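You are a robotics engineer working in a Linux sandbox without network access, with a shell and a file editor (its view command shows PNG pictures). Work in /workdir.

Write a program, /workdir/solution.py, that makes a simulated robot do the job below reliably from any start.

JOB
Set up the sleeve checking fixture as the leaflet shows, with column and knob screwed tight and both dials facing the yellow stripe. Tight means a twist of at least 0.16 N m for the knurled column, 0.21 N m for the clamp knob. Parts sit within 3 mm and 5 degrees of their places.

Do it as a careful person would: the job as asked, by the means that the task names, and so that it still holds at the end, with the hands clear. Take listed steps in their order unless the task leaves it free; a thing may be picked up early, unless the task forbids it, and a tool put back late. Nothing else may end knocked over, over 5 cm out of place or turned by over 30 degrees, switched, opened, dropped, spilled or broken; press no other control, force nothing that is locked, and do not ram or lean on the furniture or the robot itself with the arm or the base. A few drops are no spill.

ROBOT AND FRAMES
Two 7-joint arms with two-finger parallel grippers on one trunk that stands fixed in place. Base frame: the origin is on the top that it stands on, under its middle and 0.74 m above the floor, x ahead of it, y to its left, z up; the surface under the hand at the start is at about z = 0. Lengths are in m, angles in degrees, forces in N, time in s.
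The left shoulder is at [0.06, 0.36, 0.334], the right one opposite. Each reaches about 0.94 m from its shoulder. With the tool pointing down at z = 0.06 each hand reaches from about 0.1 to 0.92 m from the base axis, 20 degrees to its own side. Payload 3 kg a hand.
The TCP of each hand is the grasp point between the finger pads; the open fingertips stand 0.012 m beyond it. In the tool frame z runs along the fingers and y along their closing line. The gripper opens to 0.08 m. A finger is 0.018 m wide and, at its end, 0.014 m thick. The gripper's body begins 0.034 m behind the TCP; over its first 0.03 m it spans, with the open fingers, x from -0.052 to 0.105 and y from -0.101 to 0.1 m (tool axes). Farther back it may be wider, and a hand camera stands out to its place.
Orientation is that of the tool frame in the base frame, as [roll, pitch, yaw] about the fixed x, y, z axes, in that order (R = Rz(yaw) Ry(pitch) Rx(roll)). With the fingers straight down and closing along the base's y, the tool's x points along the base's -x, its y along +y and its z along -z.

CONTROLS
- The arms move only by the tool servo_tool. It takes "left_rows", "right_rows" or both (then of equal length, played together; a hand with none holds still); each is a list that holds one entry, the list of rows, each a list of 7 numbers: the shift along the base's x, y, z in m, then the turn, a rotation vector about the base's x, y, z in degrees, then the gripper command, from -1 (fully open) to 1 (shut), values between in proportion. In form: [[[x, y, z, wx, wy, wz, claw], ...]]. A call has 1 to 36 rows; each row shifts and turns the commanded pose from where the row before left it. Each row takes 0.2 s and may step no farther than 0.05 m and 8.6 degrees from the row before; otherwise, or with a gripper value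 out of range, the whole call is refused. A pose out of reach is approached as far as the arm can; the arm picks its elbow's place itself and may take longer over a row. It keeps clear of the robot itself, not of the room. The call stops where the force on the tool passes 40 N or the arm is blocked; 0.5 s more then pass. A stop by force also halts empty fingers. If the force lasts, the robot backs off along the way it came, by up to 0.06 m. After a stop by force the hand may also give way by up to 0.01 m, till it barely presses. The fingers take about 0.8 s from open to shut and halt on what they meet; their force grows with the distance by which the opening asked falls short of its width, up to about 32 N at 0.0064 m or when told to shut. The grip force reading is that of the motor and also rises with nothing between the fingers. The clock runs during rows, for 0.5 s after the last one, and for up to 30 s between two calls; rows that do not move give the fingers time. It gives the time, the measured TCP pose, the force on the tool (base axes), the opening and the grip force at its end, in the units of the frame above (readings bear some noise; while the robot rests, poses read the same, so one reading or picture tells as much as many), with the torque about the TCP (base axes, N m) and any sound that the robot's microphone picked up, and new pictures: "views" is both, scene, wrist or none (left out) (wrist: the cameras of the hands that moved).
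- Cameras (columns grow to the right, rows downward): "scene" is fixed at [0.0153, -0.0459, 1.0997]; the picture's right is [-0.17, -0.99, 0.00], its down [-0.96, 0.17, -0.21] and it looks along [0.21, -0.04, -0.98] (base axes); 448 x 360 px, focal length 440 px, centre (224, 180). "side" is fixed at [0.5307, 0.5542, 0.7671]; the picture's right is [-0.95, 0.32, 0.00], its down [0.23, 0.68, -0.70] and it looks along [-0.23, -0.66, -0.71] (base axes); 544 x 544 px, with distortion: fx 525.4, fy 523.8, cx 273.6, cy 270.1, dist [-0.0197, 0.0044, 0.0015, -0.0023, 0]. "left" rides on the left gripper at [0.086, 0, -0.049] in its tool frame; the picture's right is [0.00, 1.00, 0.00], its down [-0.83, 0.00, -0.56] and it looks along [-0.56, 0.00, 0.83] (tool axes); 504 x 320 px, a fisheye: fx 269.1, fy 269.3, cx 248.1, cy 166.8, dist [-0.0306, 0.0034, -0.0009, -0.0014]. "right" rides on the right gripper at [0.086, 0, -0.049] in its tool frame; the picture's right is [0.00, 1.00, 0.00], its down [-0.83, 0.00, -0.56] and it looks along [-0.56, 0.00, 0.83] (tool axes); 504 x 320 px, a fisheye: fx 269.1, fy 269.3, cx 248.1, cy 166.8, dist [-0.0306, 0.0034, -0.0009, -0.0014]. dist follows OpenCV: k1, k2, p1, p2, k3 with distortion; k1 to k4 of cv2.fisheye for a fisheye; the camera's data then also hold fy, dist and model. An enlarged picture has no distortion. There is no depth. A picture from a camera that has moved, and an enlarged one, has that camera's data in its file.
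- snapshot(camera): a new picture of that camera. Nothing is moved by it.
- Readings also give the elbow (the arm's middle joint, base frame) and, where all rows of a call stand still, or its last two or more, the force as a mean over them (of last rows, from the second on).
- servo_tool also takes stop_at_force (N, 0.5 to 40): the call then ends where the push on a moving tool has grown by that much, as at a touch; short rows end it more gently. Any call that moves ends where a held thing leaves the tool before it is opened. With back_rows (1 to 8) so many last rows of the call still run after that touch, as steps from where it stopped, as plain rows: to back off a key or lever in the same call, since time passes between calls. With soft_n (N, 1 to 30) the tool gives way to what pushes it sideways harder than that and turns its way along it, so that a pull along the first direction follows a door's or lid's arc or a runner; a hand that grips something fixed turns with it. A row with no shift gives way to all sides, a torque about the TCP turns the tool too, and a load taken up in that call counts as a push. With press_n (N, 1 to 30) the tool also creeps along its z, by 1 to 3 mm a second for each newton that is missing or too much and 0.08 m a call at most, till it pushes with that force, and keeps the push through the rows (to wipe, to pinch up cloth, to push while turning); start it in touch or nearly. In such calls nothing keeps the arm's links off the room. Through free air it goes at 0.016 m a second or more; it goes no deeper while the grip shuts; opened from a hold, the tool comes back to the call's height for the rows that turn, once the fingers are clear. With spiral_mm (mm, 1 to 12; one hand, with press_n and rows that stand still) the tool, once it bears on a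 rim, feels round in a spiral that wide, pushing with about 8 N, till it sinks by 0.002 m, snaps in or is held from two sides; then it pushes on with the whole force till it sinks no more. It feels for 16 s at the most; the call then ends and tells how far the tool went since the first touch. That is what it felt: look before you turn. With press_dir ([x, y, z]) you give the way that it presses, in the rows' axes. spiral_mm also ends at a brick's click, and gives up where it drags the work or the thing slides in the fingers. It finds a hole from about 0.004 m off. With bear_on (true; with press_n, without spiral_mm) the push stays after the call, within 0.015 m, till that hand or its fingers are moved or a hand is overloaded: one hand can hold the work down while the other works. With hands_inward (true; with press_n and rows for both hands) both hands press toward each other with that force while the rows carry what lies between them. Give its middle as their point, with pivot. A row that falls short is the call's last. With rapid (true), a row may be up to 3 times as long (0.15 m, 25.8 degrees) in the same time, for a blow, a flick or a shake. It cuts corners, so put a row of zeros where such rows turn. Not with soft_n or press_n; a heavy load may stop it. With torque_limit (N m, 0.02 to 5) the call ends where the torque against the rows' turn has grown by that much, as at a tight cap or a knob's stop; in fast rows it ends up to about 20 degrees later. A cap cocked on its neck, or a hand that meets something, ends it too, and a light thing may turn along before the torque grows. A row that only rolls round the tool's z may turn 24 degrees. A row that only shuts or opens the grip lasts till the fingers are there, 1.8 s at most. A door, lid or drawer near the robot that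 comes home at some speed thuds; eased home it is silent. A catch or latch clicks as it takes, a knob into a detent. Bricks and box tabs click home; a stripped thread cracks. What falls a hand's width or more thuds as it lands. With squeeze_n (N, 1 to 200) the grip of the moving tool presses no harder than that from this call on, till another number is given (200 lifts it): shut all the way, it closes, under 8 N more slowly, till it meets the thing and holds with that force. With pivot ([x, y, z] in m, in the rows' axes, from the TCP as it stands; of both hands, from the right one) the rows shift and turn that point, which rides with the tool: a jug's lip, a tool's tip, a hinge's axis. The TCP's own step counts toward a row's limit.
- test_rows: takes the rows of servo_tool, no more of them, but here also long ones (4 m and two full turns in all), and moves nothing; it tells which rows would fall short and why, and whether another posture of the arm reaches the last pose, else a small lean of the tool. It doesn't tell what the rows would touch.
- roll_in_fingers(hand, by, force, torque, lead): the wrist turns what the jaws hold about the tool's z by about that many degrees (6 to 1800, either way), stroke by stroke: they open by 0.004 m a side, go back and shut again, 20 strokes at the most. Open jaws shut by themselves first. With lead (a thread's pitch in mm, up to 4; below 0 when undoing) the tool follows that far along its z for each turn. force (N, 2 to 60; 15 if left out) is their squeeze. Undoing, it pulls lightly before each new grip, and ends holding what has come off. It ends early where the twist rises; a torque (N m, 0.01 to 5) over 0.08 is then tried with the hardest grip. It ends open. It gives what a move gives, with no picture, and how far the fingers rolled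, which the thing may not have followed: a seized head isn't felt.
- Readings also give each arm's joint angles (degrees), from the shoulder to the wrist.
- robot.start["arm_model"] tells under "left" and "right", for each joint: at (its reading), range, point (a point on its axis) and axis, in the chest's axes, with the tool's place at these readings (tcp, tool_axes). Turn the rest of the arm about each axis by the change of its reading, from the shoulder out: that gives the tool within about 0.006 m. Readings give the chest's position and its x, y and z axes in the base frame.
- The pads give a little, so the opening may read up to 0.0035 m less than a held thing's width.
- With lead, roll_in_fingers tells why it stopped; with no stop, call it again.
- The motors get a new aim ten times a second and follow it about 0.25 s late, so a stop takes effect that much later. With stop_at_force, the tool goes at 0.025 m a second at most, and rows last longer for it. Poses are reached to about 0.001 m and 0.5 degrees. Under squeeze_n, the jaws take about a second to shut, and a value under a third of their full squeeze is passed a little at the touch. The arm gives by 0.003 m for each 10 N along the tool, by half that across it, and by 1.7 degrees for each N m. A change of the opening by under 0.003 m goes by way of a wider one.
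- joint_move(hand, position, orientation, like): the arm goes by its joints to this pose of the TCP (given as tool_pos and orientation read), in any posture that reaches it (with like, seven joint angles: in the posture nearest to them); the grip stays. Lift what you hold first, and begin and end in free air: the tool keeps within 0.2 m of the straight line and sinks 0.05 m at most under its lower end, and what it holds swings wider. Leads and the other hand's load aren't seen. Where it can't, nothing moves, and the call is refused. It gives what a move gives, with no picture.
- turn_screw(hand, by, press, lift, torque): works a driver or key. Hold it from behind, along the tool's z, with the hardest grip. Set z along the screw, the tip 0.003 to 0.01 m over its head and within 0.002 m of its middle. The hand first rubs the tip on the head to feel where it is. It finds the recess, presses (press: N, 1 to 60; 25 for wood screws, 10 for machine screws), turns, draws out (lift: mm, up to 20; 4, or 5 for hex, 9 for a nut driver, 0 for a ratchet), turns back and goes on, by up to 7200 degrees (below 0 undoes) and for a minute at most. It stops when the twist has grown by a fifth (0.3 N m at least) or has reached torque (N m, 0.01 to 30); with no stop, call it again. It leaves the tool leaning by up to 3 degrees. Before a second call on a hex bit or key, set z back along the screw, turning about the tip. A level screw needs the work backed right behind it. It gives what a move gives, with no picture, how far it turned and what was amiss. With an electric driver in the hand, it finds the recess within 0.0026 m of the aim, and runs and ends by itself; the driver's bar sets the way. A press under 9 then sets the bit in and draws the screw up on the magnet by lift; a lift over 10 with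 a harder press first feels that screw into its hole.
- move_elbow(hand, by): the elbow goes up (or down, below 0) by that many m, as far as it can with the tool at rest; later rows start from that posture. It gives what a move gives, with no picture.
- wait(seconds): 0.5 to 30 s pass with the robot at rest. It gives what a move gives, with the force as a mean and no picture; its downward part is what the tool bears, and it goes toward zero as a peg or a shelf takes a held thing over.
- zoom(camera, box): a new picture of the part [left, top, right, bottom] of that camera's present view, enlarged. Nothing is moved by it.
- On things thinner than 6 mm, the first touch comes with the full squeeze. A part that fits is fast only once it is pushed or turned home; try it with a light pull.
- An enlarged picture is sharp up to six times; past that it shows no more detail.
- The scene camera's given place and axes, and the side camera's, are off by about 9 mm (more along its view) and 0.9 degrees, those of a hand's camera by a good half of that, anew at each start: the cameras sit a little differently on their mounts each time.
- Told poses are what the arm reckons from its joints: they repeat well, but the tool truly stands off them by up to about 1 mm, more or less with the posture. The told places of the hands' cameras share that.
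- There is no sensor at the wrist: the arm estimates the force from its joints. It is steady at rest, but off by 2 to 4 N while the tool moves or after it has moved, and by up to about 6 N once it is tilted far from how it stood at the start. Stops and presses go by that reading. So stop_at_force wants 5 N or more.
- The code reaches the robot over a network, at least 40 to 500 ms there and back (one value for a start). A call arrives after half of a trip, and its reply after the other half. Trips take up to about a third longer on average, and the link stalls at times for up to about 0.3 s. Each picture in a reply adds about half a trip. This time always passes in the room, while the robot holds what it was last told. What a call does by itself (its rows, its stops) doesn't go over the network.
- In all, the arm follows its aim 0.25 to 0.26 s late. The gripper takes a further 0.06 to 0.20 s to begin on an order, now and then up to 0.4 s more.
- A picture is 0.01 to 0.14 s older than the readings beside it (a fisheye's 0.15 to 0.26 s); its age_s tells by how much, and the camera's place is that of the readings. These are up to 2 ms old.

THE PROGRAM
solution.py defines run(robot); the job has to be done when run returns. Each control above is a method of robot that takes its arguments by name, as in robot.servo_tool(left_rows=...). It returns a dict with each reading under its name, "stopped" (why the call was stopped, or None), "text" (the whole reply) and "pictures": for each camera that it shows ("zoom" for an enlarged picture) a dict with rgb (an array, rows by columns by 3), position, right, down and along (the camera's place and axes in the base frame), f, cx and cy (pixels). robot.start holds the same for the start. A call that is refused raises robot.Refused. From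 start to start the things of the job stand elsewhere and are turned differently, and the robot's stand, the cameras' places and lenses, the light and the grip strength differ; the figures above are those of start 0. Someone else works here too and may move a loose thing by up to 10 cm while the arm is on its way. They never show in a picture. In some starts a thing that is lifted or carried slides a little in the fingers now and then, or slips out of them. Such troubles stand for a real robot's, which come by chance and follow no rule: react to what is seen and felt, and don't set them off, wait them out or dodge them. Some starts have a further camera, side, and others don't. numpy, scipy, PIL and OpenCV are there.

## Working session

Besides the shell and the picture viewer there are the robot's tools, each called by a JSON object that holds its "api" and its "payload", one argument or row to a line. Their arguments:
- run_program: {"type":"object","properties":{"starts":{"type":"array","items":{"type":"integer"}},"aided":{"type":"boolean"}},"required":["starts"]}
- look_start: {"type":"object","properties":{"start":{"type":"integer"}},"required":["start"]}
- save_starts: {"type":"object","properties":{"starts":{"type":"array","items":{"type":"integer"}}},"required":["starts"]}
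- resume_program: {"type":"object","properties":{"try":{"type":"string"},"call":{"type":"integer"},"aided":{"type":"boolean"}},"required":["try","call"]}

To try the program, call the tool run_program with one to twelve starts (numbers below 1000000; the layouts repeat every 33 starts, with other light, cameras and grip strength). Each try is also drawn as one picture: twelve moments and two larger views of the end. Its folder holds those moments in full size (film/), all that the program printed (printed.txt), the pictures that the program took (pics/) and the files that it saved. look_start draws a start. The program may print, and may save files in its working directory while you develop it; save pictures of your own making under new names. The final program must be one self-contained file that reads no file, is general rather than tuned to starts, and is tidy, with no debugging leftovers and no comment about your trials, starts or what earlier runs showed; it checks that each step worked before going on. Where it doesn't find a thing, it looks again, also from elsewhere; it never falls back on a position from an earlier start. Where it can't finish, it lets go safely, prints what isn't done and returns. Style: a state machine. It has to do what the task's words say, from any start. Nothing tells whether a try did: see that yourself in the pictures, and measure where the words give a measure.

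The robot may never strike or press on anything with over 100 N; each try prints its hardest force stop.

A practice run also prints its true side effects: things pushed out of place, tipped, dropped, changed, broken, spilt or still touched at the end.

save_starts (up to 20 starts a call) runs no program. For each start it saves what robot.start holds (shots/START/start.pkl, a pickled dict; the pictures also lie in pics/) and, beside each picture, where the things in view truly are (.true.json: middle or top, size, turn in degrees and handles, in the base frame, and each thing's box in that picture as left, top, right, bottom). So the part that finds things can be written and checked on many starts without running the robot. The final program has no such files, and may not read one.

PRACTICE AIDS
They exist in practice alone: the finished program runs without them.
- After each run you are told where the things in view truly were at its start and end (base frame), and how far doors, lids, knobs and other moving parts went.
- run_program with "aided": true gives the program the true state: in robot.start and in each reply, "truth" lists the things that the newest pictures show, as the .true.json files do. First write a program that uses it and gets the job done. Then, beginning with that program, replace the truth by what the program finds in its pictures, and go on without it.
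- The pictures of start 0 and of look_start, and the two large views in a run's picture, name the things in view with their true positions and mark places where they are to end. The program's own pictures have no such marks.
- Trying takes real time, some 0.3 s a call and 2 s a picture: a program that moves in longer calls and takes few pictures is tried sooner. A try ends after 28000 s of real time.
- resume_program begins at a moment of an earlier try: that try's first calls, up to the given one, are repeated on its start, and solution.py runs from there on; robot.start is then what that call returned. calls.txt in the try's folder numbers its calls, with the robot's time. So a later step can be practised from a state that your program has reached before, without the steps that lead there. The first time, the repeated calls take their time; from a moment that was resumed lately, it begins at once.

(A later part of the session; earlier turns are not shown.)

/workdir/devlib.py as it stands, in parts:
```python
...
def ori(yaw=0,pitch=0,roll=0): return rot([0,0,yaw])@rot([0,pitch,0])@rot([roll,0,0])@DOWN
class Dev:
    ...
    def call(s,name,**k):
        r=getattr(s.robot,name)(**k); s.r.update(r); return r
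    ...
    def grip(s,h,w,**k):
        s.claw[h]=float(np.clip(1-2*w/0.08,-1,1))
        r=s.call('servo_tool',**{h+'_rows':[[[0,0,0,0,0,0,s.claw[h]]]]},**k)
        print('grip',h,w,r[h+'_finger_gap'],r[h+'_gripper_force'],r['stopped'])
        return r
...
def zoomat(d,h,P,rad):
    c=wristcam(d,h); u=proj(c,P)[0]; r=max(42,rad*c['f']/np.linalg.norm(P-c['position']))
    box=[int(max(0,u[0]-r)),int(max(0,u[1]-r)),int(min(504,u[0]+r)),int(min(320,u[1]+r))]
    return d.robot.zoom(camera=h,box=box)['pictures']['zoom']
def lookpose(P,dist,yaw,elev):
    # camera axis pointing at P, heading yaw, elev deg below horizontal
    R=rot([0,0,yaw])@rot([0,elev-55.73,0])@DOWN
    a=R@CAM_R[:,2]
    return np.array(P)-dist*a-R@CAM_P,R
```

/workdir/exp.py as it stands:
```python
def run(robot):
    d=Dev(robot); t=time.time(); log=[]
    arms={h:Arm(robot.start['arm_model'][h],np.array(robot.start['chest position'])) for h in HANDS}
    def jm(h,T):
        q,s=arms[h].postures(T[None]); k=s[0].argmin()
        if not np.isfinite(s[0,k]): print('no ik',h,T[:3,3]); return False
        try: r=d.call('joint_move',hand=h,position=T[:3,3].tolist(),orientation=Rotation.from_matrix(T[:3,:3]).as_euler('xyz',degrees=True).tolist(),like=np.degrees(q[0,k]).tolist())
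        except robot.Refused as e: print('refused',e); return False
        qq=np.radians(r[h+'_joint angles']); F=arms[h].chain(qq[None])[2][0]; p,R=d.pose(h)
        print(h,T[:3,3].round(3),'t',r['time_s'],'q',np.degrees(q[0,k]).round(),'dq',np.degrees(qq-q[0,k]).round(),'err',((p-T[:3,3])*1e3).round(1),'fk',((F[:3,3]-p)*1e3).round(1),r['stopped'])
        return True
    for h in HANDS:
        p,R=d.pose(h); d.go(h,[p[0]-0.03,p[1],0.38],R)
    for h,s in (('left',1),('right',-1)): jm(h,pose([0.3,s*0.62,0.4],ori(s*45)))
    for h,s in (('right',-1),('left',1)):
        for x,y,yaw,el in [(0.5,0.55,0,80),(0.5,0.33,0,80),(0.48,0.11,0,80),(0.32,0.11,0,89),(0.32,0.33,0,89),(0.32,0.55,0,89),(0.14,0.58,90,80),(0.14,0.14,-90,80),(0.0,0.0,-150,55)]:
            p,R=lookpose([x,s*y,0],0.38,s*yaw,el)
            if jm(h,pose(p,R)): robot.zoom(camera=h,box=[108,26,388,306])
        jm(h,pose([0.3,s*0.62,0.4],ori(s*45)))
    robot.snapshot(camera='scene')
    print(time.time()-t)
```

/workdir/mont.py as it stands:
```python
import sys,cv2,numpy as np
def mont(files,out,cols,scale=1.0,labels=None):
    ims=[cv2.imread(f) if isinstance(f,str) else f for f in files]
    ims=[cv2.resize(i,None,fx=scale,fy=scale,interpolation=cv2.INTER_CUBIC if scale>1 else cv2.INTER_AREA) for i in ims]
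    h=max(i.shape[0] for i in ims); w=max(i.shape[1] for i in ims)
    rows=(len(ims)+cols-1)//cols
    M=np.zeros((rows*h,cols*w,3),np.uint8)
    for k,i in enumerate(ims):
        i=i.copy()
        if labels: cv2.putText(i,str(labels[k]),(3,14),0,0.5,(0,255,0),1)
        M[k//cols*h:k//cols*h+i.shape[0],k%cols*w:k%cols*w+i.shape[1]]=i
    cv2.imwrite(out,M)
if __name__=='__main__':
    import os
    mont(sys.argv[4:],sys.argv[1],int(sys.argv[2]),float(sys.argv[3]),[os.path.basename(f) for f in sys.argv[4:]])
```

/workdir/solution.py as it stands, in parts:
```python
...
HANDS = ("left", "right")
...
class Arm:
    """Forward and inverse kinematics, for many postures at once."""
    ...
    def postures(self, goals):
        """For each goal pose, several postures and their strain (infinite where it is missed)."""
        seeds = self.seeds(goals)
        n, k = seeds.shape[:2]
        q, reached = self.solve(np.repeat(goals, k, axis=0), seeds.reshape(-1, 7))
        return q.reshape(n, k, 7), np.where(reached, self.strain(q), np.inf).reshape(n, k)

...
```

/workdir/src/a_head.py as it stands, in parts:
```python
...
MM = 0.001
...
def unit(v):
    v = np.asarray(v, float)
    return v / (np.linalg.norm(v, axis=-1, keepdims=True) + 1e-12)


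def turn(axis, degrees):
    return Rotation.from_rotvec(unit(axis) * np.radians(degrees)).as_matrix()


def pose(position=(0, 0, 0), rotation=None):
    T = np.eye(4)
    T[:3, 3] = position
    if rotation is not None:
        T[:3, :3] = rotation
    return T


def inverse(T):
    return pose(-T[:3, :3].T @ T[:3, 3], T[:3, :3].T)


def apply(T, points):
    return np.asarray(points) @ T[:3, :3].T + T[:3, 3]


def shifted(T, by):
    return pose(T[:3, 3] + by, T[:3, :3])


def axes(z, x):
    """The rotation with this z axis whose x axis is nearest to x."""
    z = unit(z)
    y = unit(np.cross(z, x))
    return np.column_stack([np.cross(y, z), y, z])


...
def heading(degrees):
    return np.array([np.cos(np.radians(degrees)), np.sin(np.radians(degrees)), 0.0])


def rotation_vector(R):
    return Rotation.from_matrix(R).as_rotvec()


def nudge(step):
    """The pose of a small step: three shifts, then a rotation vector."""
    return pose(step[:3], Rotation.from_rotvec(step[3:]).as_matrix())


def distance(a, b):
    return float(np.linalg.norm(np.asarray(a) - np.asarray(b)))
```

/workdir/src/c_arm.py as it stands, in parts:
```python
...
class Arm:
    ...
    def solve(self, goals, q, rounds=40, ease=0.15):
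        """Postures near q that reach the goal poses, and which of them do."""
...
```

View /workdir/tmp/a.png

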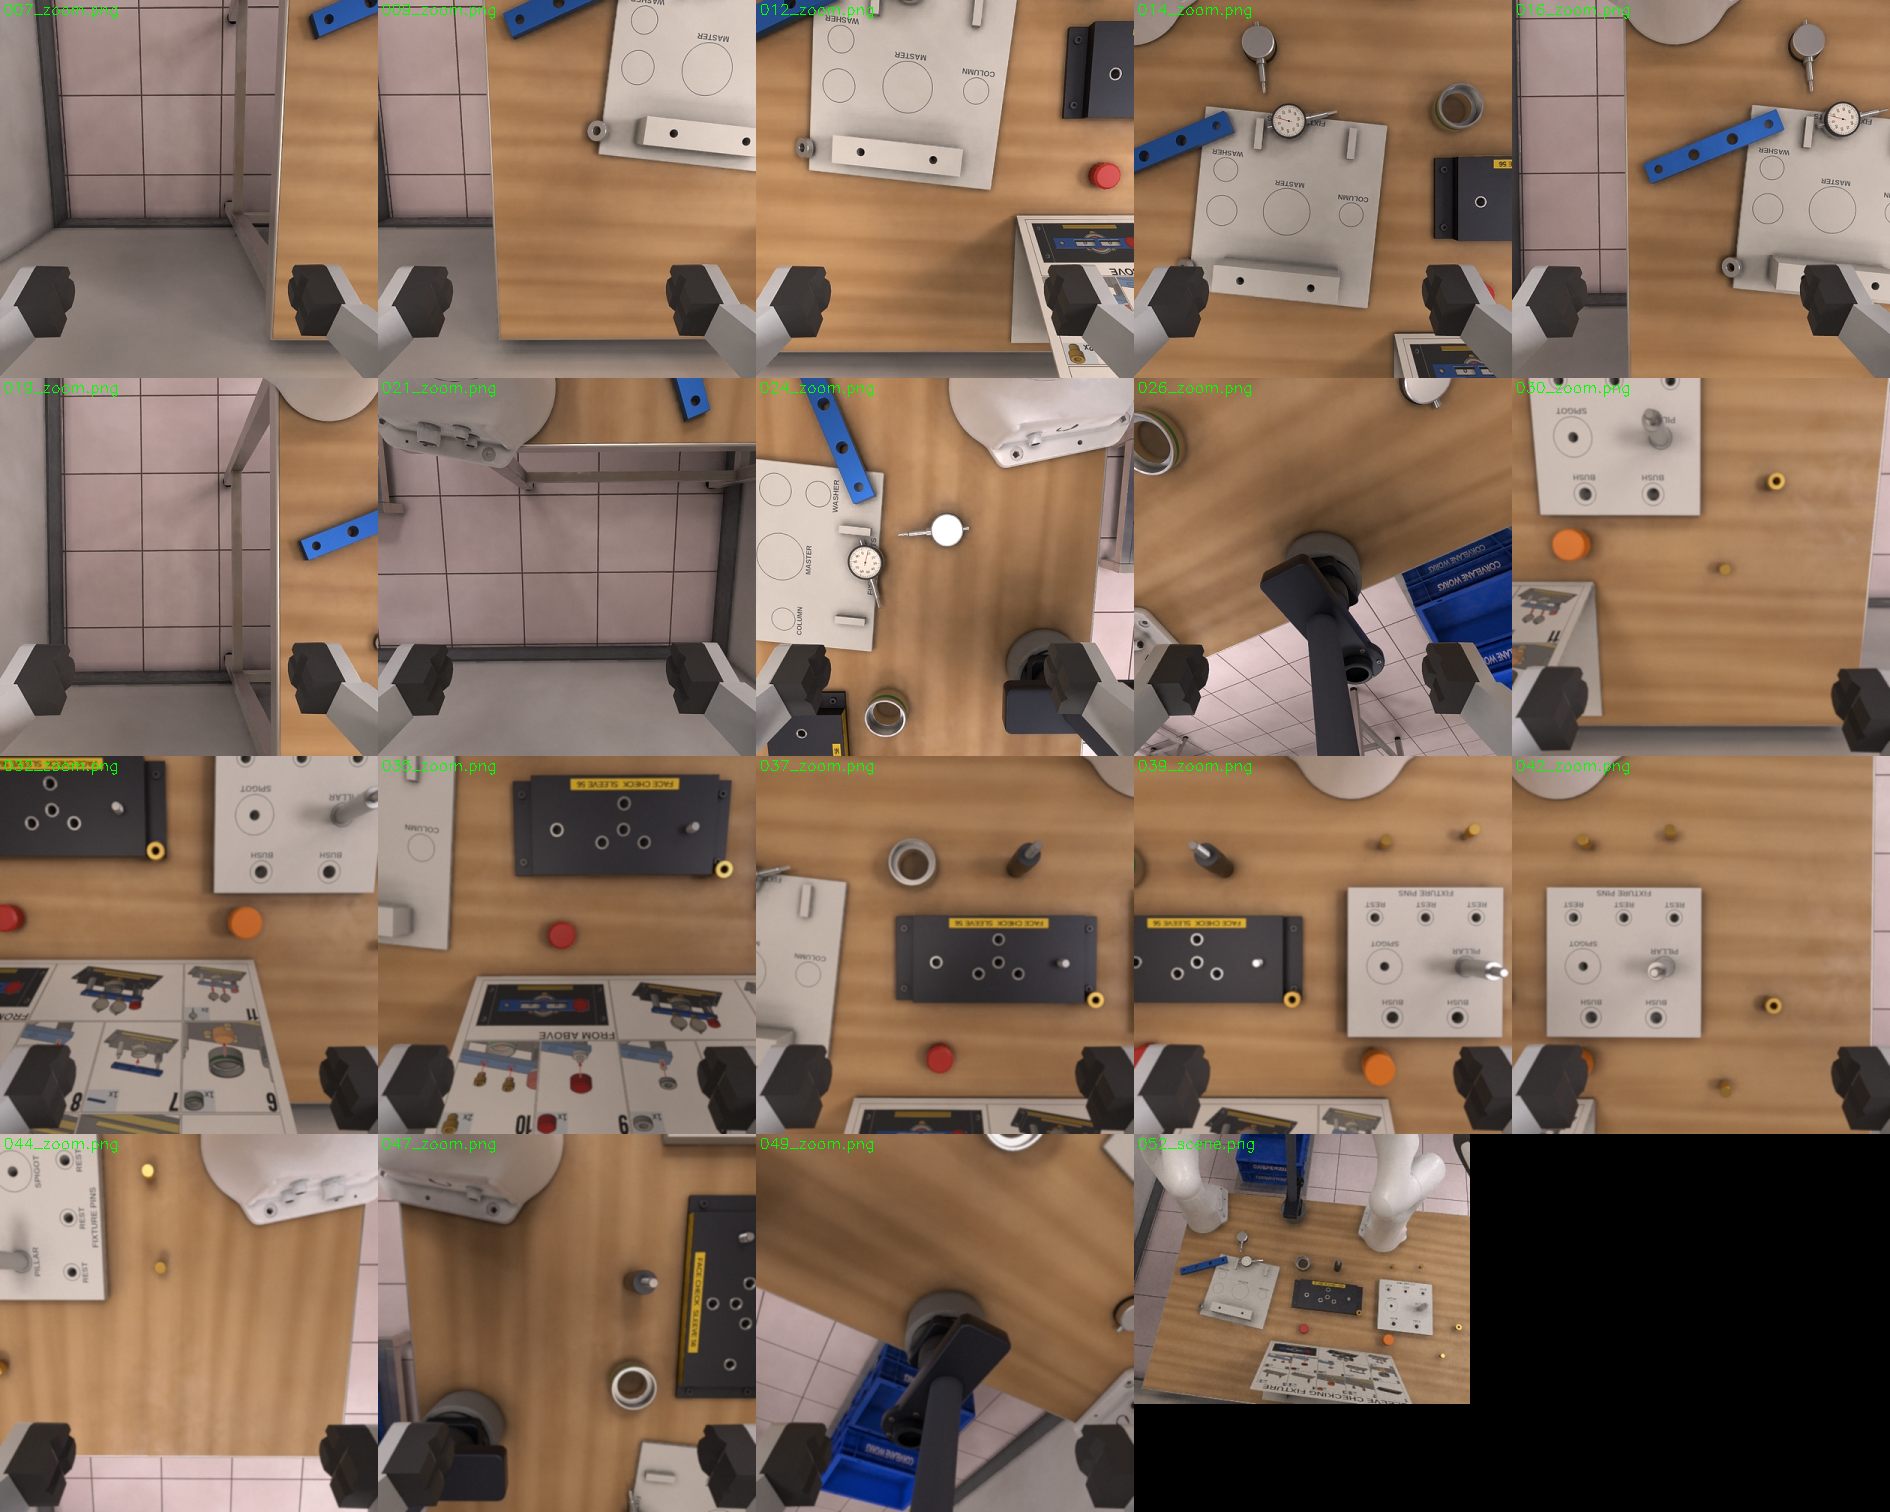

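```bash
cd /workdir
cat > src/b_shapes.py <<'E'

# ---------------------------------------------------------------- shapes

@dataclass
class Solid:
    """A box, or a cylinder about its z axis; half holds its half sizes."""
    pose: np.ndarray
    half: np.ndarray
    round: bool = False

    def moved(self, T):
        return Solid(T @ self.pose, self.half, self.round)

    def local(self, points):
        return (points - self.pose[:3, 3]) @ self.pose[:3, :3]

    def gap(self, points):
        """Signed distance of the points from the surface."""
        p = np.abs(self.local(points))
        if self.round:
            over = np.stack([np.hypot(p[..., 0], p[..., 1]) - self.half[0], p[..., 2] - self.half[2]], axis=-1)
        else:
            over = p - self.half
        return np.linalg.norm(np.maximum(over, 0), axis=-1) + np.minimum(over.max(axis=-1), 0)

    def hides(self, points, eye, slack=0.3 * MM):
        """Whether the solid stands between each point and the eye."""
        p = self.local(points)
        d = self.local(eye) - p + 1e-12
        half = self.half - slack
        a, b = (-half - p) / d, (half - p) / d
        enter, leave = np.minimum(a, b), np.maximum(a, b)
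        if self.round:
            dd = d[..., 0] ** 2 + d[..., 1] ** 2
            middle = -(p[..., 0] * d[..., 0] + p[..., 1] * d[..., 1]) / dd
            square = middle ** 2 - (p[..., 0] ** 2 + p[..., 1] ** 2 - half[0] ** 2) / dd
            chord = np.where(square > 0, np.sqrt(np.abs(square)), -1)
            enter[..., :2], leave[..., :2] = (middle - chord)[..., None], (middle + chord)[..., None]
        first, last = enter.max(axis=-1), leave.min(axis=-1)
        return (first < last) & (first < 1) & (last > 0)

    def skin(self, spacing):
        """Points spread over the surface."""
        ticks = [np.linspace(-h, h, int(np.ceil(2 * h / spacing)) + 1) for h in self.half]
        if self.round:
            points = []
            for r in ticks[0][ticks[0] >= -1e-9]:
                around = np.linspace(0, 2 * np.pi, int(2 * np.pi * r / spacing) + 6, endpoint=False)
                for z in (ticks[2] if r > self.half[0] - 1e-9 else ticks[2][[0, -1]]):
                    points.append(np.column_stack([r * np.cos(around), r * np.sin(around), 0 * around + z]))
            return apply(self.pose, np.vstack(points))
        grid = np.stack(np.meshgrid(*ticks), axis=-1).reshape(-1, 3)
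        return apply(self.pose, grid[(np.abs(grid) > self.half - 1e-9).any(axis=1)])


def box(xs, ys, zs):
    """The box between these limits in mm."""
    limits = np.sort(np.array([xs, ys, zs], float), axis=1) * MM
    return Solid(pose(limits.mean(axis=1)), (limits[:, 1] - limits[:, 0]) / 2)


def cylinder(radius, zs, at=(0, 0)):
    """The upright cylinder of these measures in mm."""
    solid = box((at[0] - radius, at[0] + radius), (at[1] - radius, at[1] + radius), zs)
    solid.round = True
    return solid


class Shape:
    """What a thing looks like and the room it takes up; built from measures in mm.

    An edge sample is a point, its direction, the normals of the two faces that meet there and
    the weight it has when both faces are seen. A patch is a point on a face with its colour.
    """

    def __init__(self, spacing=2.0):
        self.spacing = spacing
        self.solids, self.edge_list, self.patch_list = [], [], []

    def add_edges(self, frame, points, directions, one, other, weight):
        points = np.asarray(points, float)
        vectors = [np.broadcast_to(v, points.shape) @ frame[:3, :3].T for v in (directions, one, other)]
        self.edge_list.append(np.column_stack([apply(frame, points * MM), *vectors, np.full(len(points), weight)]))

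    def add_patches(self, frame, points, normals, colour):
        if colour:
            normals = np.broadcast_to(normals, np.shape(points)) @ frame[:3, :3].T
            self.patch_list.append((apply(frame, np.asarray(points) * MM), normals, colour))

    def spokes(self, radius):
        around = np.linspace(0, 2 * np.pi, max(12, int(2 * np.pi * radius / self.spacing)), endpoint=False)
        return np.column_stack([np.cos(around), np.sin(around), 0 * around])

    def circle(self, radius, centre, weight=1.0, normal=Z):
        """A circle drawn on, or a hole in, a level face."""
        out = self.spokes(radius)
        self.add_edges(np.eye(4), out * radius + centre, np.cross(Z, out), normal, normal, weight)
        return self

    def line(self, start, end, one=Z, other=Z, weight=1.0):
        count = max(2, int(distance(start, end) / self.spacing))
        points = np.linspace(start, end, count + 2)[1:-1]
        self.add_edges(np.eye(4), points, unit(np.subtract(end, start)), one, other, weight)
        return self

    def outline(self, corners, normal=Z, weight=1.0):
        """A polygon drawn on a face."""
        for start, end in zip(corners, corners[1:] + corners[:1]):
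            self.line(start, end, normal, normal, weight)
        return self

    def block(self, xs, ys, zs, colour=None, crease=0.5):
        self.solids.append(box(xs, ys, zs))
        limits = np.array([xs, ys, zs], float)
        for along in range(3):
            a, b = (along + 1) % 3, (along + 2) % 3
            for i, j in itertools.product((0, 1), repeat=2):
                ends = limits.T.copy()
                ends[:, a], ends[:, b] = limits[a, i], limits[b, j]
                self.line(*ends, np.eye(3)[a] * (2 * i - 1), np.eye(3)[b] * (2 * j - 1), crease)
        grid = np.meshgrid(np.linspace(*xs, 14)[1:-1], np.linspace(*ys, 8)[1:-1])
        for level, normal in zip(zs, (-Z, Z)):
            self.add_patches(np.eye(4), np.column_stack([grid[0].ravel(), grid[1].ravel(), np.full(72, level)]),
                             normal, colour)
        return self

    def lathe(self, profile, solids, frame=np.eye(4), crease=0.5):
        """A turned body. The profile goes (radius, height, colour from here on) outward, up and inward."""
        self.solids += [cylinder(r, (low, high)).moved(frame) for r, low, high in solids]
        corners = np.array([corner[:2] for corner in profile], float)
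        steps = np.diff(corners, axis=0)
        normals = unit(np.column_stack([steps[:, 1], -steps[:, 0]]))
        for k, (radius, height) in enumerate(corners):
            if radius > 0:
                out = self.spokes(radius)
                one, other = (normals[np.clip(i, 0, len(normals) - 1)] for i in (k - 1, k))
                self.add_edges(frame, out * radius + Z * height, np.cross(Z, out), out * one[0] + Z * one[1],
                               out * other[0] + Z * other[1], crease)
        for corner, step, normal, entry in zip(corners, steps, normals, profile):
            count = int(np.linalg.norm(step) / self.spacing)
            for radius, height in corner + step * ((np.arange(count) + 0.5) / max(count, 1))[:, None]:
                out = self.spokes(radius / 2)
                self.add_patches(frame, out * radius + Z * height, out * normal[0] + Z * normal[1],
                                 entry[2] if len(entry) > 2 else None)
                if normal[0] > 0.99:
                    out = np.array([heading(a) for a in range(0, 360, 10)])
                    self.add_edges(frame, out * radius + Z * height, Z, out @ turn(Z, 5), out @ turn(Z, -5), 0)
        return self

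    def done(self):
        edges = np.vstack(self.edge_list)
        edges = edges[np.random.default_rng(0).permutation(len(edges))]
        self.points, self.directions, self.one, self.other = np.split(edges[:, :12], 4, axis=1)
        self.crease = edges[:, 12]
        self.patches = {}
        for colour in {entry[2] for entry in self.patch_list}:
            chosen = [entry for entry in self.patch_list if entry[2] == colour]
            self.patches[colour] = tuple(np.vstack([entry[k] for entry in chosen]) for k in (0, 1))
        self.middle = (self.points.min(axis=0) + self.points.max(axis=0)) / 2
        self.radius = np.linalg.norm(self.points - self.middle, axis=1).max()
        self.skin = np.vstack([solid.skin(max(4 * MM, self.radius / 12)) for solid in self.solids])
        return self

    def placed(self, T):
        return [solid.moved(T) for solid in self.solids]

E
cat > src/d_vision.py <<'E'

# ---------------------------------------------------------------- pictures and pose fitting

DIRECTIONS = 8


class Picture:
    """An enlarged picture of a hand camera, with its edges laid out for quick matching."""

    def __init__(self, data, mount_fix, blockers=()):
        self.rgb = np.asarray(data["rgb"])
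        self.f, self.centre = data["f"], np.array([data["cx"], data["cy"]]) - 0.5
        self.told = pose(data["position"], axes(data["along"], data["right"]))
        self.mount_fix = mount_fix
        self.blockers = list(blockers)
        self.size = np.array(self.rgb.shape[1::-1])
        self.find_edges()

    @property
    def camera(self):
        return self.told @ self.mount_fix

    def project(self, points):
        """Pixels and depths of points."""
        camera = self.camera
        p = (points - camera[:3, 3]) @ camera[:3, :3]
        depth = np.maximum(p[..., 2], 1e-3)
        return self.f * p[..., :2] / depth[..., None] + self.centre, depth

    def inside(self, pixels, border=3):
        return ((pixels >= border) & (pixels <= self.size - 1 - border)).all(axis=-1)

    def on_level(self, pixels, height):
        """Where the rays through these pixels meet a level plane."""
        camera = self.camera
        pixels = (np.asarray(pixels, float) - self.centre) / self.f
        rays = np.concatenate([pixels, np.ones_like(pixels[..., :1])], axis=-1) @ camera[:3, :3].T
        return camera[:3, 3] + rays * ((height - camera[2, 3]) / np.minimum(rays[..., 2:], -0.05))

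    def shows(self, point, blockers=()):
        eye = self.camera[:3, 3]
        return bool(self.inside(self.project(point)[0], 8)) and not any(
            solid.hides(point[None], eye)[0] for solid in [*self.blockers, *blockers])

    def find_edges(self):
        logs = np.log(cv2.GaussianBlur(self.rgb.astype(np.float32), (0, 0), 1.1) + 20)
        r, g, b = cv2.split(logs)
        channels = cv2.merge([(r + g + b) / 3, 1.5 * (r - g), g - b])
        dx, dy = (cv2.Sobel(channels, cv2.CV_32F, i, 1 - i, scale=1 / 8) for i in (1, 0))
        xx, yy, xy = (dx * dx).sum(axis=2), (dy * dy).sum(axis=2), (dx * dy).sum(axis=2)
        across = 0.5 * np.arctan2(2 * xy, xx - yy)
        strength = np.sqrt((xx + yy + np.hypot(xx - yy, 2 * xy)) / 2)
        cols, rows = np.meshgrid(*(np.arange(n, dtype=np.float32) for n in self.size))
        c, s = np.cos(across), np.sin(across)
        before, after = (cv2.remap(strength, cols + k * c, rows + k * s, cv2.INTER_LINEAR) for k in (-1, 1))
        ridge = (strength >= before) & (strength > after) & (strength > max(0.009, 3.2 * np.median(strength)))
        _, labels, stats, _ = cv2.connectedComponentsWithStats(ridge.astype(np.uint8))
        ridge &= stats[labels, cv2.CC_STAT_AREA] >= 5
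        offset = 0.5 * (before - after)[ridge] / (before + after - 2 * strength)[ridge]
        self.edge_normals = np.column_stack([c[ridge], s[ridge]])
        found = np.column_stack([cols[ridge], rows[ridge]]) + offset[:, None] * self.edge_normals
        self.edges = np.vstack([[-1e4, -1e4], found])
        self.nearest = np.zeros((DIRECTIONS, *ridge.shape), np.uint16)
        for k in range(DIRECTIONS):
            alike = ridge & (np.cos(2 * (across - k * np.pi / DIRECTIONS)) > 0.68)
            if alike.any():
                _, labels = cv2.distanceTransformWithLabels((~alike).astype(np.uint8), cv2.DIST_L2, 3,
                                                            labelType=cv2.DIST_LABEL_PIXEL)
                self.nearest[k] = np.r_[0, np.flatnonzero(alike[ridge]) + 1][labels]

    def match(self, points, directions):
        """For model edges: distance to the nearest like edge, its part across, and its slope by the point."""
        camera = self.camera
        pixels, depth = self.project(points)
        flat = (pixels - self.centre) / self.f
        d = directions @ camera[:3, :3]
        along = d[..., :2] - flat * d[..., 2:]
        normal = unit(along[..., ::-1] * [-1, 1])
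        k = np.rint(np.arctan2(normal[..., 1], normal[..., 0]) * DIRECTIONS / np.pi).astype(int) % DIRECTIONS
        at = np.clip(np.rint(pixels), 0, self.size - 1).astype(int)
        miss = self.edges[self.nearest[k, at[..., 1], at[..., 0]]] - pixels
        across = (miss * normal).sum(axis=-1)
        reach = np.maximum(np.abs(across), np.linalg.norm(miss, axis=-1) - 0.7)
        slope = np.concatenate([normal, -(normal * flat).sum(axis=-1, keepdims=True)], axis=-1)
        return reach, across, (slope * (self.f / depth)[..., None]) @ camera[:3, :3].T


def place_all(poses, vectors, shift=True):
    return vectors @ poses[:, :3, :3].transpose(0, 2, 1) + (poses[:, None, :3, 3] if shift else 0)


def blockers_near(solids, centre, radius, eye):
    """The solids that may come between the eye and a ball."""
    line = np.linspace(centre, eye, 24)
    return [s for s in solids if s.gap(line).min() < radius + distance(centre, eye) / 40]


def visible_edges(shape, poses, picture, blockers, count):
    """For each pose, up to count edge samples that the picture should show, and their weights."""
    eye = picture.camera[:3, 3]
    local_eye = np.einsum("hji,hj->hi", poses[:, :3, :3], eye - poses[:, :3, 3])
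    one, other = (local_eye @ n.T > (shape.points * n).sum(axis=1) for n in (shape.one, shape.other))
    weight = np.where(one != other, 1.0, one * shape.crease)
    chosen = np.argsort(weight == 0, axis=1, kind="stable")[:, :min(count, (weight > 0).sum(axis=1).max() + 1)]
    weight = np.take_along_axis(weight, chosen, axis=1)
    points = shape.points[chosen]
    for solid in shape.solids:
        weight[solid.hides(points, local_eye[:, None]) & (solid.gap(points) > -0.8 * MM)] = 0
    whole = weight.sum(axis=1)
    world = place_all(poses, points)
    weight[~picture.inside(picture.project(world)[0])] = 0
    centres = poses[:, :3, :3] @ shape.middle + poses[:, :3, 3]
    radius = shape.radius + np.linalg.norm(centres - centres.mean(axis=0), axis=1).max()
    for solid in blockers_near(picture.blockers + list(blockers), centres.mean(axis=0), radius, eye):
        weight[solid.hides(world, eye) & (solid.gap(world) > 0)] = 0
    return points, shape.directions[chosen], weight, whole


def agreement(shape, poses, pictures, blockers=(), tolerance=1.0, count=250):
    """For each pose and picture: the share of the visible edges that is found, and the share that is visible."""
    found, seen = [], []
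    for picture in pictures:
        points, directions, weight, whole = visible_edges(shape, poses, picture, blockers, count)
        reach = picture.match(place_all(poses, points), place_all(poses, directions, False))[0]
        found.append((weight * np.exp(-0.5 * (reach / tolerance) ** 2)).sum(axis=1) / (weight.sum(axis=1) + 1e-6))
        seen.append(weight.sum(axis=1) / (whole + 1e-6))
    return np.array(found).T, np.array(seen).T


def edge_score(shape, poses, pictures, blockers=(), tolerance=1.0, count=250):
    found, seen = agreement(shape, poses, pictures, blockers, tolerance, count)
    return (found * seen).sum(axis=1) / (seen.sum(axis=1) + 0.1)


def refine(shape, poses, pictures, blockers=(), reaches=(6, 3, 1.5), stiffness=(1, 1, 1, 1, 1, 1), count=150,
           rounds=3):
    """Draws many guesses of a pose onto the pictures' edges at once.

    reaches are the distances in pixels over which edges pull, stage by stage. stiffness holds the
    poses back along and about the base's axes; a very large value locks that freedom.
    """
    poses = np.array(poses)
    scale = np.r_[np.ones(3), np.full(3, shape.radius)]
    for pull in reaches:
        samples = [visible_edges(shape, poses, picture, blockers, count) for picture in pictures]
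        for _ in range(rounds):
            centres = poses[:, :3, :3] @ shape.middle + poses[:, :3, 3]
            A = np.tile(np.diag(np.multiply(stiffness, scale ** 2) * 4e5), (len(poses), 1, 1))
            b = np.zeros((len(poses), 6))
            for picture, (points, directions, weight, _) in zip(pictures, samples):
                world = place_all(poses, points)
                reach, across, slope = picture.match(world, place_all(poses, directions, False))
                J = np.concatenate([slope, np.cross(world - centres[:, None], slope)], axis=-1)
                weighted = J * (weight / (1 + (reach / pull) ** 2) ** 2)[..., None]
                A += weighted.transpose(0, 2, 1) @ J
                b += np.einsum("hnk,hn->hk", weighted, across)
            step = np.linalg.solve(A, b[..., None])[..., 0]
            poses[:, :3, :3] = Rotation.from_rotvec(step[:, 3:]).as_matrix() @ poses[:, :3, :3]
            poses[:, :3, 3] = centres + step[:, :3] - poses[:, :3, :3] @ shape.middle
    return poses

E
cat > dv.py <<'E'
# offline helpers
import glob,json,os,sys,pickle,time
exec(''.join(open(f).read() for f in sorted(glob.glob('/workdir/src/*.py'))))
from mont import mont
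def loadpic(f,fix=None,blockers=()):
    c=json.load(open(f[:-3]+'json')); c['rgb']=cv2.imread(f)[...,::-1].copy()
    return Picture(c,np.eye(4) if fix is None else fix,blockers)
def overlay(pic,items,scale=1.0,edges=False,blockers=(),crop=None):
    im=cv2.resize(pic.rgb[...,::-1].copy(),None,fx=scale,fy=scale,interpolation=cv2.INTER_CUBIC)
    def dot(u,c):
        x,y=np.rint((u+0.5)*scale-0.5).astype(int)
        if 0<=x<im.shape[1] and 0<=y<im.shape[0]: cv2.rectangle(im,(x,y),(x+(scale>1.4),y+(scale>1.4)),c,-1)
    if edges:
        for u in pic.edges[1:]:
            x,y=np.rint((u+0.5)*scale-0.5).astype(int)
            if 0<=x<im.shape[1] and 0<=y<im.shape[0]: im[y,x]=(255,255,0)
    for shape,T in items:
        p,d,w,_=visible_edges(shape,T[None],pic,blockers,5000)
        W=place_all(T[None],p); u=pic.project(W)[0][0]; r=pic.match(W,place_all(T[None],d,False))[0][0]
        for ui,wi,ri in zip(u,w[0],r):
            if wi>0: dot(ui,(0,255,0) if ri<1.3 else (255,0,255))
    return im
E
cat > t1.py <<'E'
from dv import *
from scipy.optimize import least_squares
fs=sorted(glob.glob('runs/007_start0/pics/*zoom.png'))
fix={'right':np.eye(4),'left':np.eye(4)}
P=[loadpic(f,fix['right']) for f in fs[:7]]+[loadpic(f,fix['left']) for f in fs[12:]]
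def base(g):
    s=Shape(1.5); s.solids.append(box((-50,50),(-90,90),(0,22)))
    for c in [(0,0),(-g[0],0),(g[0]/2,g[0]*.866),(g[0]/2,-g[0]*.866),(0,-g[1])]: s.circle(g[2],(*c,22))
    s.outline([(g[3],-g[5],22),(g[4],-g[5],22),(g[4],g[5],22),(g[3],g[5],22)])
    s.line((g[6],-80,22),(g[6],80,22))
    return s.done()
g=np.array([28,75,7,-53,-42,60,48.]);B=pose([0.339,-0.078,0])
# per picture free fit first
s=base(g); Ts=[]
for p in P:
    G=np.array([shifted(B,[a,b,0]) for a in np.arange(-9,10,3)*MM for b in np.arange(-9,10,3)*MM])
    G=refine(s,G,[p],reaches=(6,3,2)); sc=edge_score(s,G,[p],tolerance=2); Ts.append(G[sc.argmax()])
for it in range(6):
    s=base(g); obs=[]
    for p,T in zip(P,Ts):
        pts=np.vstack(s.edge_list); W=apply(T,pts[:,:3]); r,a,sl=p.match(W,pts[:,3:6]@T[:3,:3].T)
        u=p.project(W)[0]; u2=p.project(W+1e-4*pts[:,3:6]@T[:3,:3].T)[0]; n=unit((u2-u)[:,::-1]*[-1,1])
        ok=(r<(4 if it<3 else 1.5))&p.inside(u); obs.append((ok,u+n*a[:,None],n))
    n0=[len(e) for e in s.edge_list]
    def pts_of(gg):
        o=[];k=0
        for c in [(0,0),(-gg[0],0),(gg[0]/2,gg[0]*.866),(gg[0]/2,-gg[0]*.866),(0,-gg[1])]:
            o.append(s.spokes(g[2])*gg[2]+(*c,22)); k+=1
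        C=[(gg[3],-gg[5],22),(gg[4],-gg[5],22),(gg[4],gg[5],22),(gg[3],gg[5],22)]
        for a,b in list(zip(C,C[1:]+C[:1]))+[((gg[6],-80,22),(gg[6],80,22))]:
            o.append(np.linspace(a,b,n0[k]+2)[1:-1]); k+=1
        return np.vstack(o)*MM
    def res(x):
        fix['right'][:]=nudge(x[:6]);fix['left'][:]=nudge(x[6:12])
        Q=apply(pose(x[12:15],turn(Z,x[15])),pts_of(x[16:]))
        return [((p.project(Q)[0]-u)*n).sum(1)[ok] for p,(ok,u,n) in zip(P,obs)]
    if it==0: x=np.r_[np.zeros(12),0.339,-0.078,0,0,g]
    old=[p.camera.copy() for p in P]
    x=least_squares(lambda x:np.concatenate(res(x)),x,loss='soft_l1',x_scale='jac').x; r=res(x); g=x[16:]
    B=pose(x[12:15],turn(Z,x[15])); s=base(g)
    Ts=[refine(s,(p.camera@inverse(o)@T)[None],[p],reaches=(2,1))[0] for p,o,T in zip(P,old,Ts)]
np.set_printoptions(precision=2,suppress=True,linewidth=150)
print(x[:3]*1e3,np.degrees(x[3:6]),x[6:9]*1e3,np.degrees(x[9:12]),x[12:15]*1e3,x[15],g)
print([round(float(np.sqrt((q**2).mean())),2) for q in r])
for T in Ts: print((T[:3,3]-B[:3,3])*1e3,np.degrees(rotation_vector(T[:3,:3]@B[:3,:3].T)))
pickle.dump((fix,B),open('tmp/cal0.pkl','wb'))
mont([overlay(p,[(s,B)],1.2,True) for p in (P[0],P[1],P[10])],'tmp/a.png',3)
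E
python3 t1.py
```

```text
[-3.5   2.12  7.34] [ 0.23  0.27 -0.01] [ 3.23 -2.66 -2.72] [-0.49 -0.56 -0.  ] [340.08 -79.64   0.09] -0.08458622995397078 [ 28.28  76.76   7.61 -54.28 -42.54  61.06  50.48]
[0.47, 0.42, 0.82, 1.0, 1.23, 0.99, 0.79, 0.57, 0.94, 1.47, 0.75, 1.51, 2.06, 0.46]
[-0.03  0.02 -0.52] [ 0.63  0.36 -0.03]
[-0.26  0.17  0.16] [0.21 0.47 0.11]
[-0.25 -0.19  0.47] [0.51 0.16 0.38]
[-0.45 -0.52  0.06] [0.35 0.5  0.32]
[-0.69 -0.22 -0.05] [-0.11  0.81 -0.08]
[-0.15 -0.74  0.31] [ 0.28  0.35 -0.12]
[-0.09 -0.56 -0.13] [0.3  0.05 0.13]
[-0.24 -0.17  0.49] [-0.49  0.06 -0.01]
[ 0.52  0.41 -0.38] [-0.4  -0.22 -0.39]
[-0.26  1.77  0.87] [-0.23  0.78  0.02]
[-1.24  0.05  1.4 ] [-0.35  0.33 -0.43]
[0.75 0.2  1.12] [-0.03 -0.55 -0.21]
[0.18 2.05 0.85] [0.05 1.34 0.05]
[ 0.16 -0.04 -0.3 ] [-0.46  0.14 -0.17]
```

View /workdir/tmp/a.png

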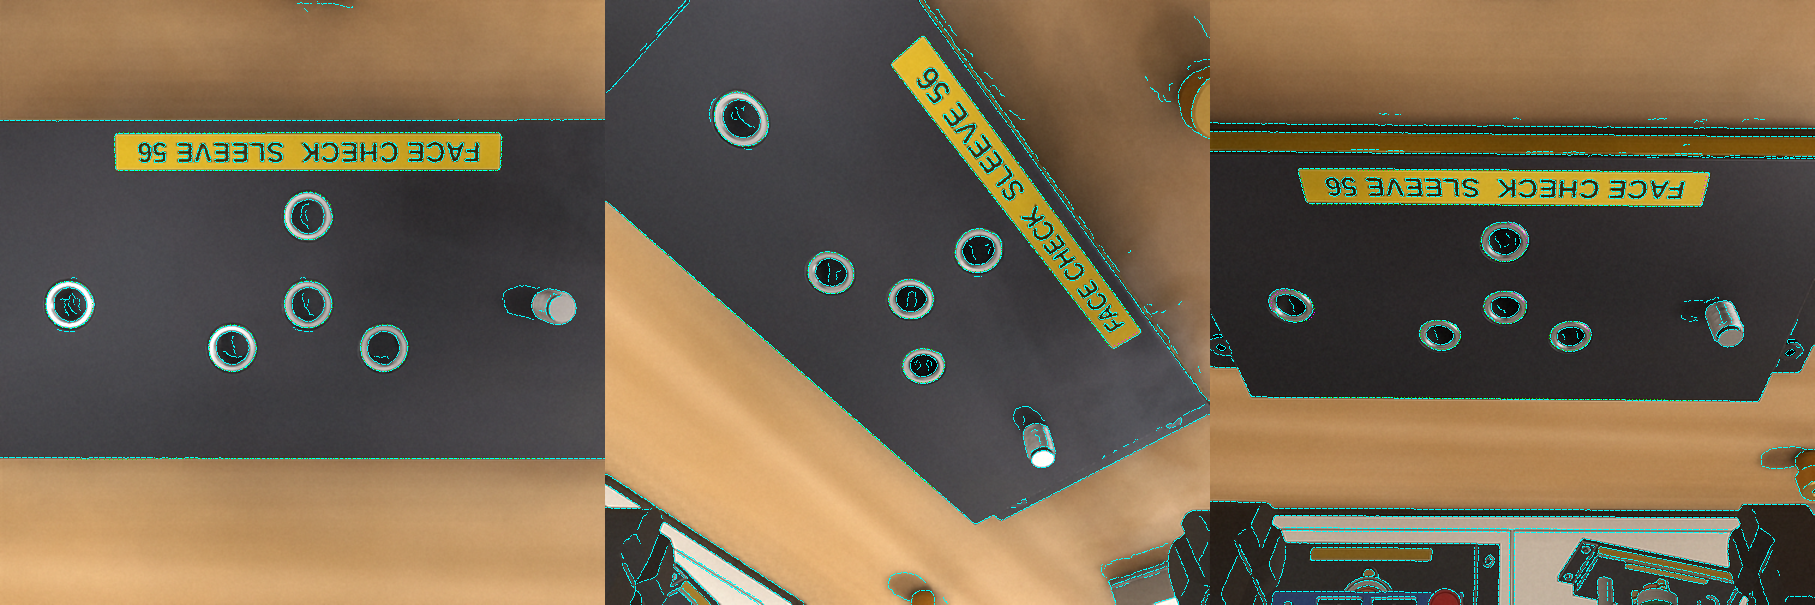

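```bash
cd /workdir; python3 - <<'E'
s=open('src/d_vision.py').read()
old=s[s.index("        logs = np.log"):s.index("        dx, dy = ")]
new='''        r, g, b = cv2.split(cv2.GaussianBlur(self.rgb.astype(np.float32), (0, 0), 1.1))
        channels = cv2.merge([(r + g + b) / 3, 1.3 * (r - g), g - b])
        light = cv2.GaussianBlur(channels[..., 0], (0, 0), 7) + 25
'''
s=s.replace(old,new).replace("np.hypot(xx - yy, 2 * xy)) / 2)\n","np.hypot(xx - yy, 2 * xy)) / 2) / light\n")
open('src/d_vision.py','w').write(s)
E
cat >> devlib.py <<'E'
def mkbase():
    s=Shape(2.0); s.solids.append(box((-55,50),(-100,100),(0,22)))
    for c in [(0,0),(-28,0),(14,24.25),(14,-24.25),(0,-76)]: s.circle(7.4,(*c,22))
    s.outline([(-53.7,-60.3,22),(-42.3,-60.3,22),(-42.3,60.3,22),(-53.7,60.3,22)])
    s.line((50,-80,22),(50,80,22))
    return s.done()
class Dev2(Dev):
    def __init__(s,robot):
        super().__init__(robot)
        s.arms={h:Arm(robot.start['arm_model'][h],np.array(robot.start['chest position'])) for h in HANDS}
        s.fix={h:np.eye(4) for h in HANDS}; s.truth={}
    def T(s,h): return pose(*s.pose(h))
    def jm(s,h,T):
        q,st=s.arms[h].postures(T[None]); k=st[0].argmin()
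        if not np.isfinite(st[0,k]): print('no ik',h,T[:3,3]); return False
        try: r=s.call('joint_move',hand=h,position=T[:3,3].tolist(),orientation=Rotation.from_matrix(T[:3,:3]).as_euler('xyz',degrees=True).tolist(),like=np.degrees(q[0,k]).tolist())
        except s.robot.Refused as e: print('refused',e); return False
        if r['stopped']: print('jm stopped',r['stopped'])
        return True
    def mv(s,h,T,step=0.04,**k):
        rows=s.rows(h,T[:3,3],T[:3,:3],step)
        r=s.call('servo_tool',**{h+'_rows':[rows[:36]]},**k)
        e=(s.T(h)[:3,3]-T[:3,3])*1e3
        if r['stopped'] or np.abs(e).max()>2: print(' mv',h,e.round(1),r['stopped'],r[h+'_wrist_force'])
        return r
    def park(s,h):
        sg=1 if h=='left' else -1
        s.jm(h,pose([0.3,sg*0.6,0.35],ori(sg*45)))
    def pic(s,h,P,rad): return Picture(zoomat(s,h,np.array(P),rad),s.fix[h])
    def start(s):
        for h in HANDS:
            p,R=s.pose(h); s.mv(h,pose([p[0]-0.03,p[1],0.38],R))
        for h in HANDS: s.park(h)
    def calib(s,B):
        from scipy.optimize import least_squares
        sh=mkbase(); obs=[]
        for h in HANDS:
            for dist,yaw,el in [(0.25,0,80),(0.2,60,60),(0.2,-60,60),(0.2,0,50)]:
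                s.jm(h,pose(*lookpose(B[:3,3],dist,yaw,el)))
                p=s.pic(h,B[:3,3],0.09); n=40 if not obs else 12
                G=np.array([shifted(B,[a,b,0]) for a in np.arange(-n,n+1,4)*MM for b in np.arange(-n,n+1,4)*MM])
                G=refine(sh,G,[p],reaches=(8,4,2,1)); sc=edge_score(sh,G,[p],tolerance=1.5); T=G[sc.argmax()]
                if not obs: B=pose([*T[:2,3],0],axes(Z,T[:3,0]))
                obs.append((h,p.told,inverse(p.told)@T)); print('cal',h,sc.max().round(2))
            s.park(h)
        C=np.array([[a,b,0.022] for a in (-.04,.04) for b in (-.06,.06)])
        def res(x):
            F={'left':nudge(x[:6]),'right':nudge(x[6:12])}; Bx=pose([x[12],x[13],0],turn(Z,x[14]))
            return np.concatenate([(apply(t@F[h]@o,C)-apply(Bx,C)).ravel() for h,t,o in obs])*1e3
        x=least_squares(res,np.r_[np.zeros(12),B[:2,3],0]).x
        s.fix['left'][:]=nudge(x[:6]); s.fix['right'][:]=nudge(x[6:12]); s.B=pose([x[12],x[13],0],turn(Z,x[14]))
        print('CAL',repr(x.round(5).tolist()),res(x).reshape(-1,4,3).mean(1).round(1).tolist())
    def setcal(s,x):
        x=np.array(x); s.fix['left'][:]=nudge(x[:6]); s.fix['right'][:]=nudge(x[6:12]); s.B=pose([x[12],x[13],0],turn(Z,x[14]))
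E
cat > exp.py <<'E'
def run(robot):
    d=Dev2(robot); d.start(); d.calib(pose([0.33,-0.175,0]))
    items=[('left',[0.211,0.245,0.0],0.024,0,0.024,0.02),('left',[0.548,0.241,0],0.033,90,0.034,0.03),('left',[0.224,0.14,0],0.023,0,0.02,0.02),
      ('left',[0.345,0.25,0.006],0.075,0,0.088,0.055),('left',[0.19,0.036,0],0.062,0,0.089,0.055),('right',[0.452,-0.211,0],0.032,0,0.03,0.04),('right',[0.329,-0.369,0.008],0.022,0,0.019,0.025),
      ('right',[0.19,-0.183,0],0.014,48,0.012,0.1),('right',[0.276,-0.542,0],0.014,69,0.018,0.055)]
    S=np.array([0.35,0,0.25])
    for h,P,gz,yaw,H,rad in items:
        o='left' if h=='right' else 'right'; sg=1 if o=='right' else -1
        G=pose(np.array(P)+Z*gz,ori(yaw))
        if rad>0.05 and H<0.02:
            d.jm(h,pose(*lookpose(P,0.22,yaw-90 if rad==0.1 else yaw,88))); d.pic(h,P,rad)
            if rad!=0.1: continue
        d.jm(h,shifted(G,Z*0.12)); d.mv(h,G); d.grip(h,0); d.mv(h,shifted(G,Z*0.15))
        d.jm(h,pose(S,ori(90*sg)))
        C=S+Z*(H/2-gz)
        d.pic(h,C,rad*1.2)
        d.jm(o,pose(*lookpose(C,max(0.17,rad*3),90*sg,0))); d.pic(o,C,rad); print(h,d.T(h).round(4).tolist())
        d.mv(o,shifted(d.T(o),[0,-0.1*sg,0.05])); d.park(o)
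        d.jm(h,shifted(G,Z*0.15)); d.mv(h,shifted(G,Z*0.02)); d.mv(h,shifted(G,Z*0.0005),stop_at_force=8); d.grip(h,0.08); d.mv(h,shifted(G,Z*0.15))
        d.park(h)
E
cat src/*.py devlib.py exp.py > solution.py
```

```text
(no output)
```

{"api": "run_program", "payload": {
  "starts": [12]
}}

```text
start 12: the program crashed; ended at 52 s after 26 calls; force stops 0; side effects: none; picture: runs/009_start12/film.png
truly, at the start (base frame, m): rest button middle [0.469, 0.064, 0.012], turned 95.0 degrees; rest button middle [0.211, 0.245, 0.012], turned -78.0 degrees; rest button middle [0.429, -0.112, 0.012], turned -157.0 degrees; centring spigot middle [0.548, 0.241, 0.017], turned 67.0 degrees; guide pillar middle [0.345, 0.25, 0.05], turned -90.0 degrees; master sleeve middle [0.452, -0.211, 0.015], turned 156.0 degrees; gauge bridge middle [0.19, -0.183, 0.006], turned -132.0 degrees; thick washer middle [0.473, -0.442, 0.009], turned -53.0 degrees; stem bush middle [0.224, 0.14, 0.01], turned -88.0 degrees; dial gauge middle [0.412, -0.465, 0.024], turned -97.0 degrees; stem bush middle [0.241, -0.05, 0.01], turned -32.0 degrees; dial gauge middle [0.276, -0.542, 0.009], turned -21.0 degrees; knurled column middle [0.19, 0.036, 0.045], turned 1.0 degrees; clamp knob middle [0.329, -0.369, 0.018], turned 135.0 degrees; fixture leaflet middle [0.602, -0.133, 0.133], turned -90.0 degrees; pin block middle [0.34, 0.2, 0.01], turned -90.0 degrees
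truly, at the end (base frame, m): rest button middle [0.469, 0.064, 0.012], turned 95.0 degrees; rest button middle [0.211, 0.245, 0.012], turned -78.0 degrees; rest button middle [0.429, -0.112, 0.012], turned -157.0 degrees; centring spigot middle [0.548, 0.241, 0.017], turned 67.0 degrees; guide pillar middle [0.345, 0.25, 0.05], turned -90.0 degrees; master sleeve middle [0.452, -0.211, 0.015], turned 156.0 degrees; gauge bridge middle [0.19, -0.183, 0.006], turned -132.0 degrees; thick washer middle [0.473, -0.442, 0.009], turned -53.0 degrees; stem bush middle [0.224, 0.14, 0.01], turned -88.0 degrees; dial gauge middle [0.412, -0.465, 0.024], turned -97.0 degrees; stem bush middle [0.241, -0.05, 0.01], turned -32.0 degrees; dial gauge middle [0.276, -0.542, 0.009], turned -21.0 degrees; knurled column middle [0.19, 0.036, 0.045], turned 1.0 degrees; clamp knob middle [0.329, -0.369, 0.018], turned 135.0 degrees; pin block middle [0.34, 0.2, 0.01], turned -90.0 degrees; gauge parts board middle [0.345, -0.375, 0.024], turned -90.0 degrees
cal left 0.28
cal left 0.24
cal left 0.25
cal left 0.26
cal right 0.24
no ik right [ 0.33112427 -0.20487503  0.11793927]
cal right 0.23
cal right 0.24
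cal right 0.22
CAL [-0.00714, 0.01222, 0.00884, 0.06786, 0.01866, -0.02623, 0.00193, 0.01525, 0.00912, 0.05578, -0.0311, -0.03671, 0.33815, -0.18886, 2.17895] [[-3.3, -4.2, 2.1], [1.4, 0.4, -0.1], [-2.2, -2.2, 4.1], [2.9, 8.2, -4.4], [-1.7, -1.8, 2.2], [-1.7, -1.2, 1.4], [1.7, -1.5, 2.2], [3.0, 2.2, -4.0]]
no ik left [0.211 0.245 0.144]
 mv left [ 56.5 219.  201.6] None [0.6, 0.7, -1.2]
grip left 0 0.0 24.3 None
 mv left [ 56.8 217.8  51.3] None [0.5, 0.6, -0.9]
refused it found no way there; nothing moved
Traceback (most recent call last):
  File "solution.py", line 605, in run
    d.pic(h,C,rad*1.2)
    ~~~~~^^^^^^^^^^^^^
  File "solution.py", line 564, in pic
    def pic(s,h,P,rad): return Picture(zoomat(s,h,np.array(P),rad),s.fix[h])
                                       ~~~~~~^^^^^^^^^^^^^^^^^^^^^
  File "solution.py", line 530, in zoomat
    return d.robot.zoom(camera=h,box=box)['pictures']['zoom']
           ~~~~~~~~~~~~^^^^^^^^^^^^^^^^^^
Refused: -78 is not a number from 0 to 504
```

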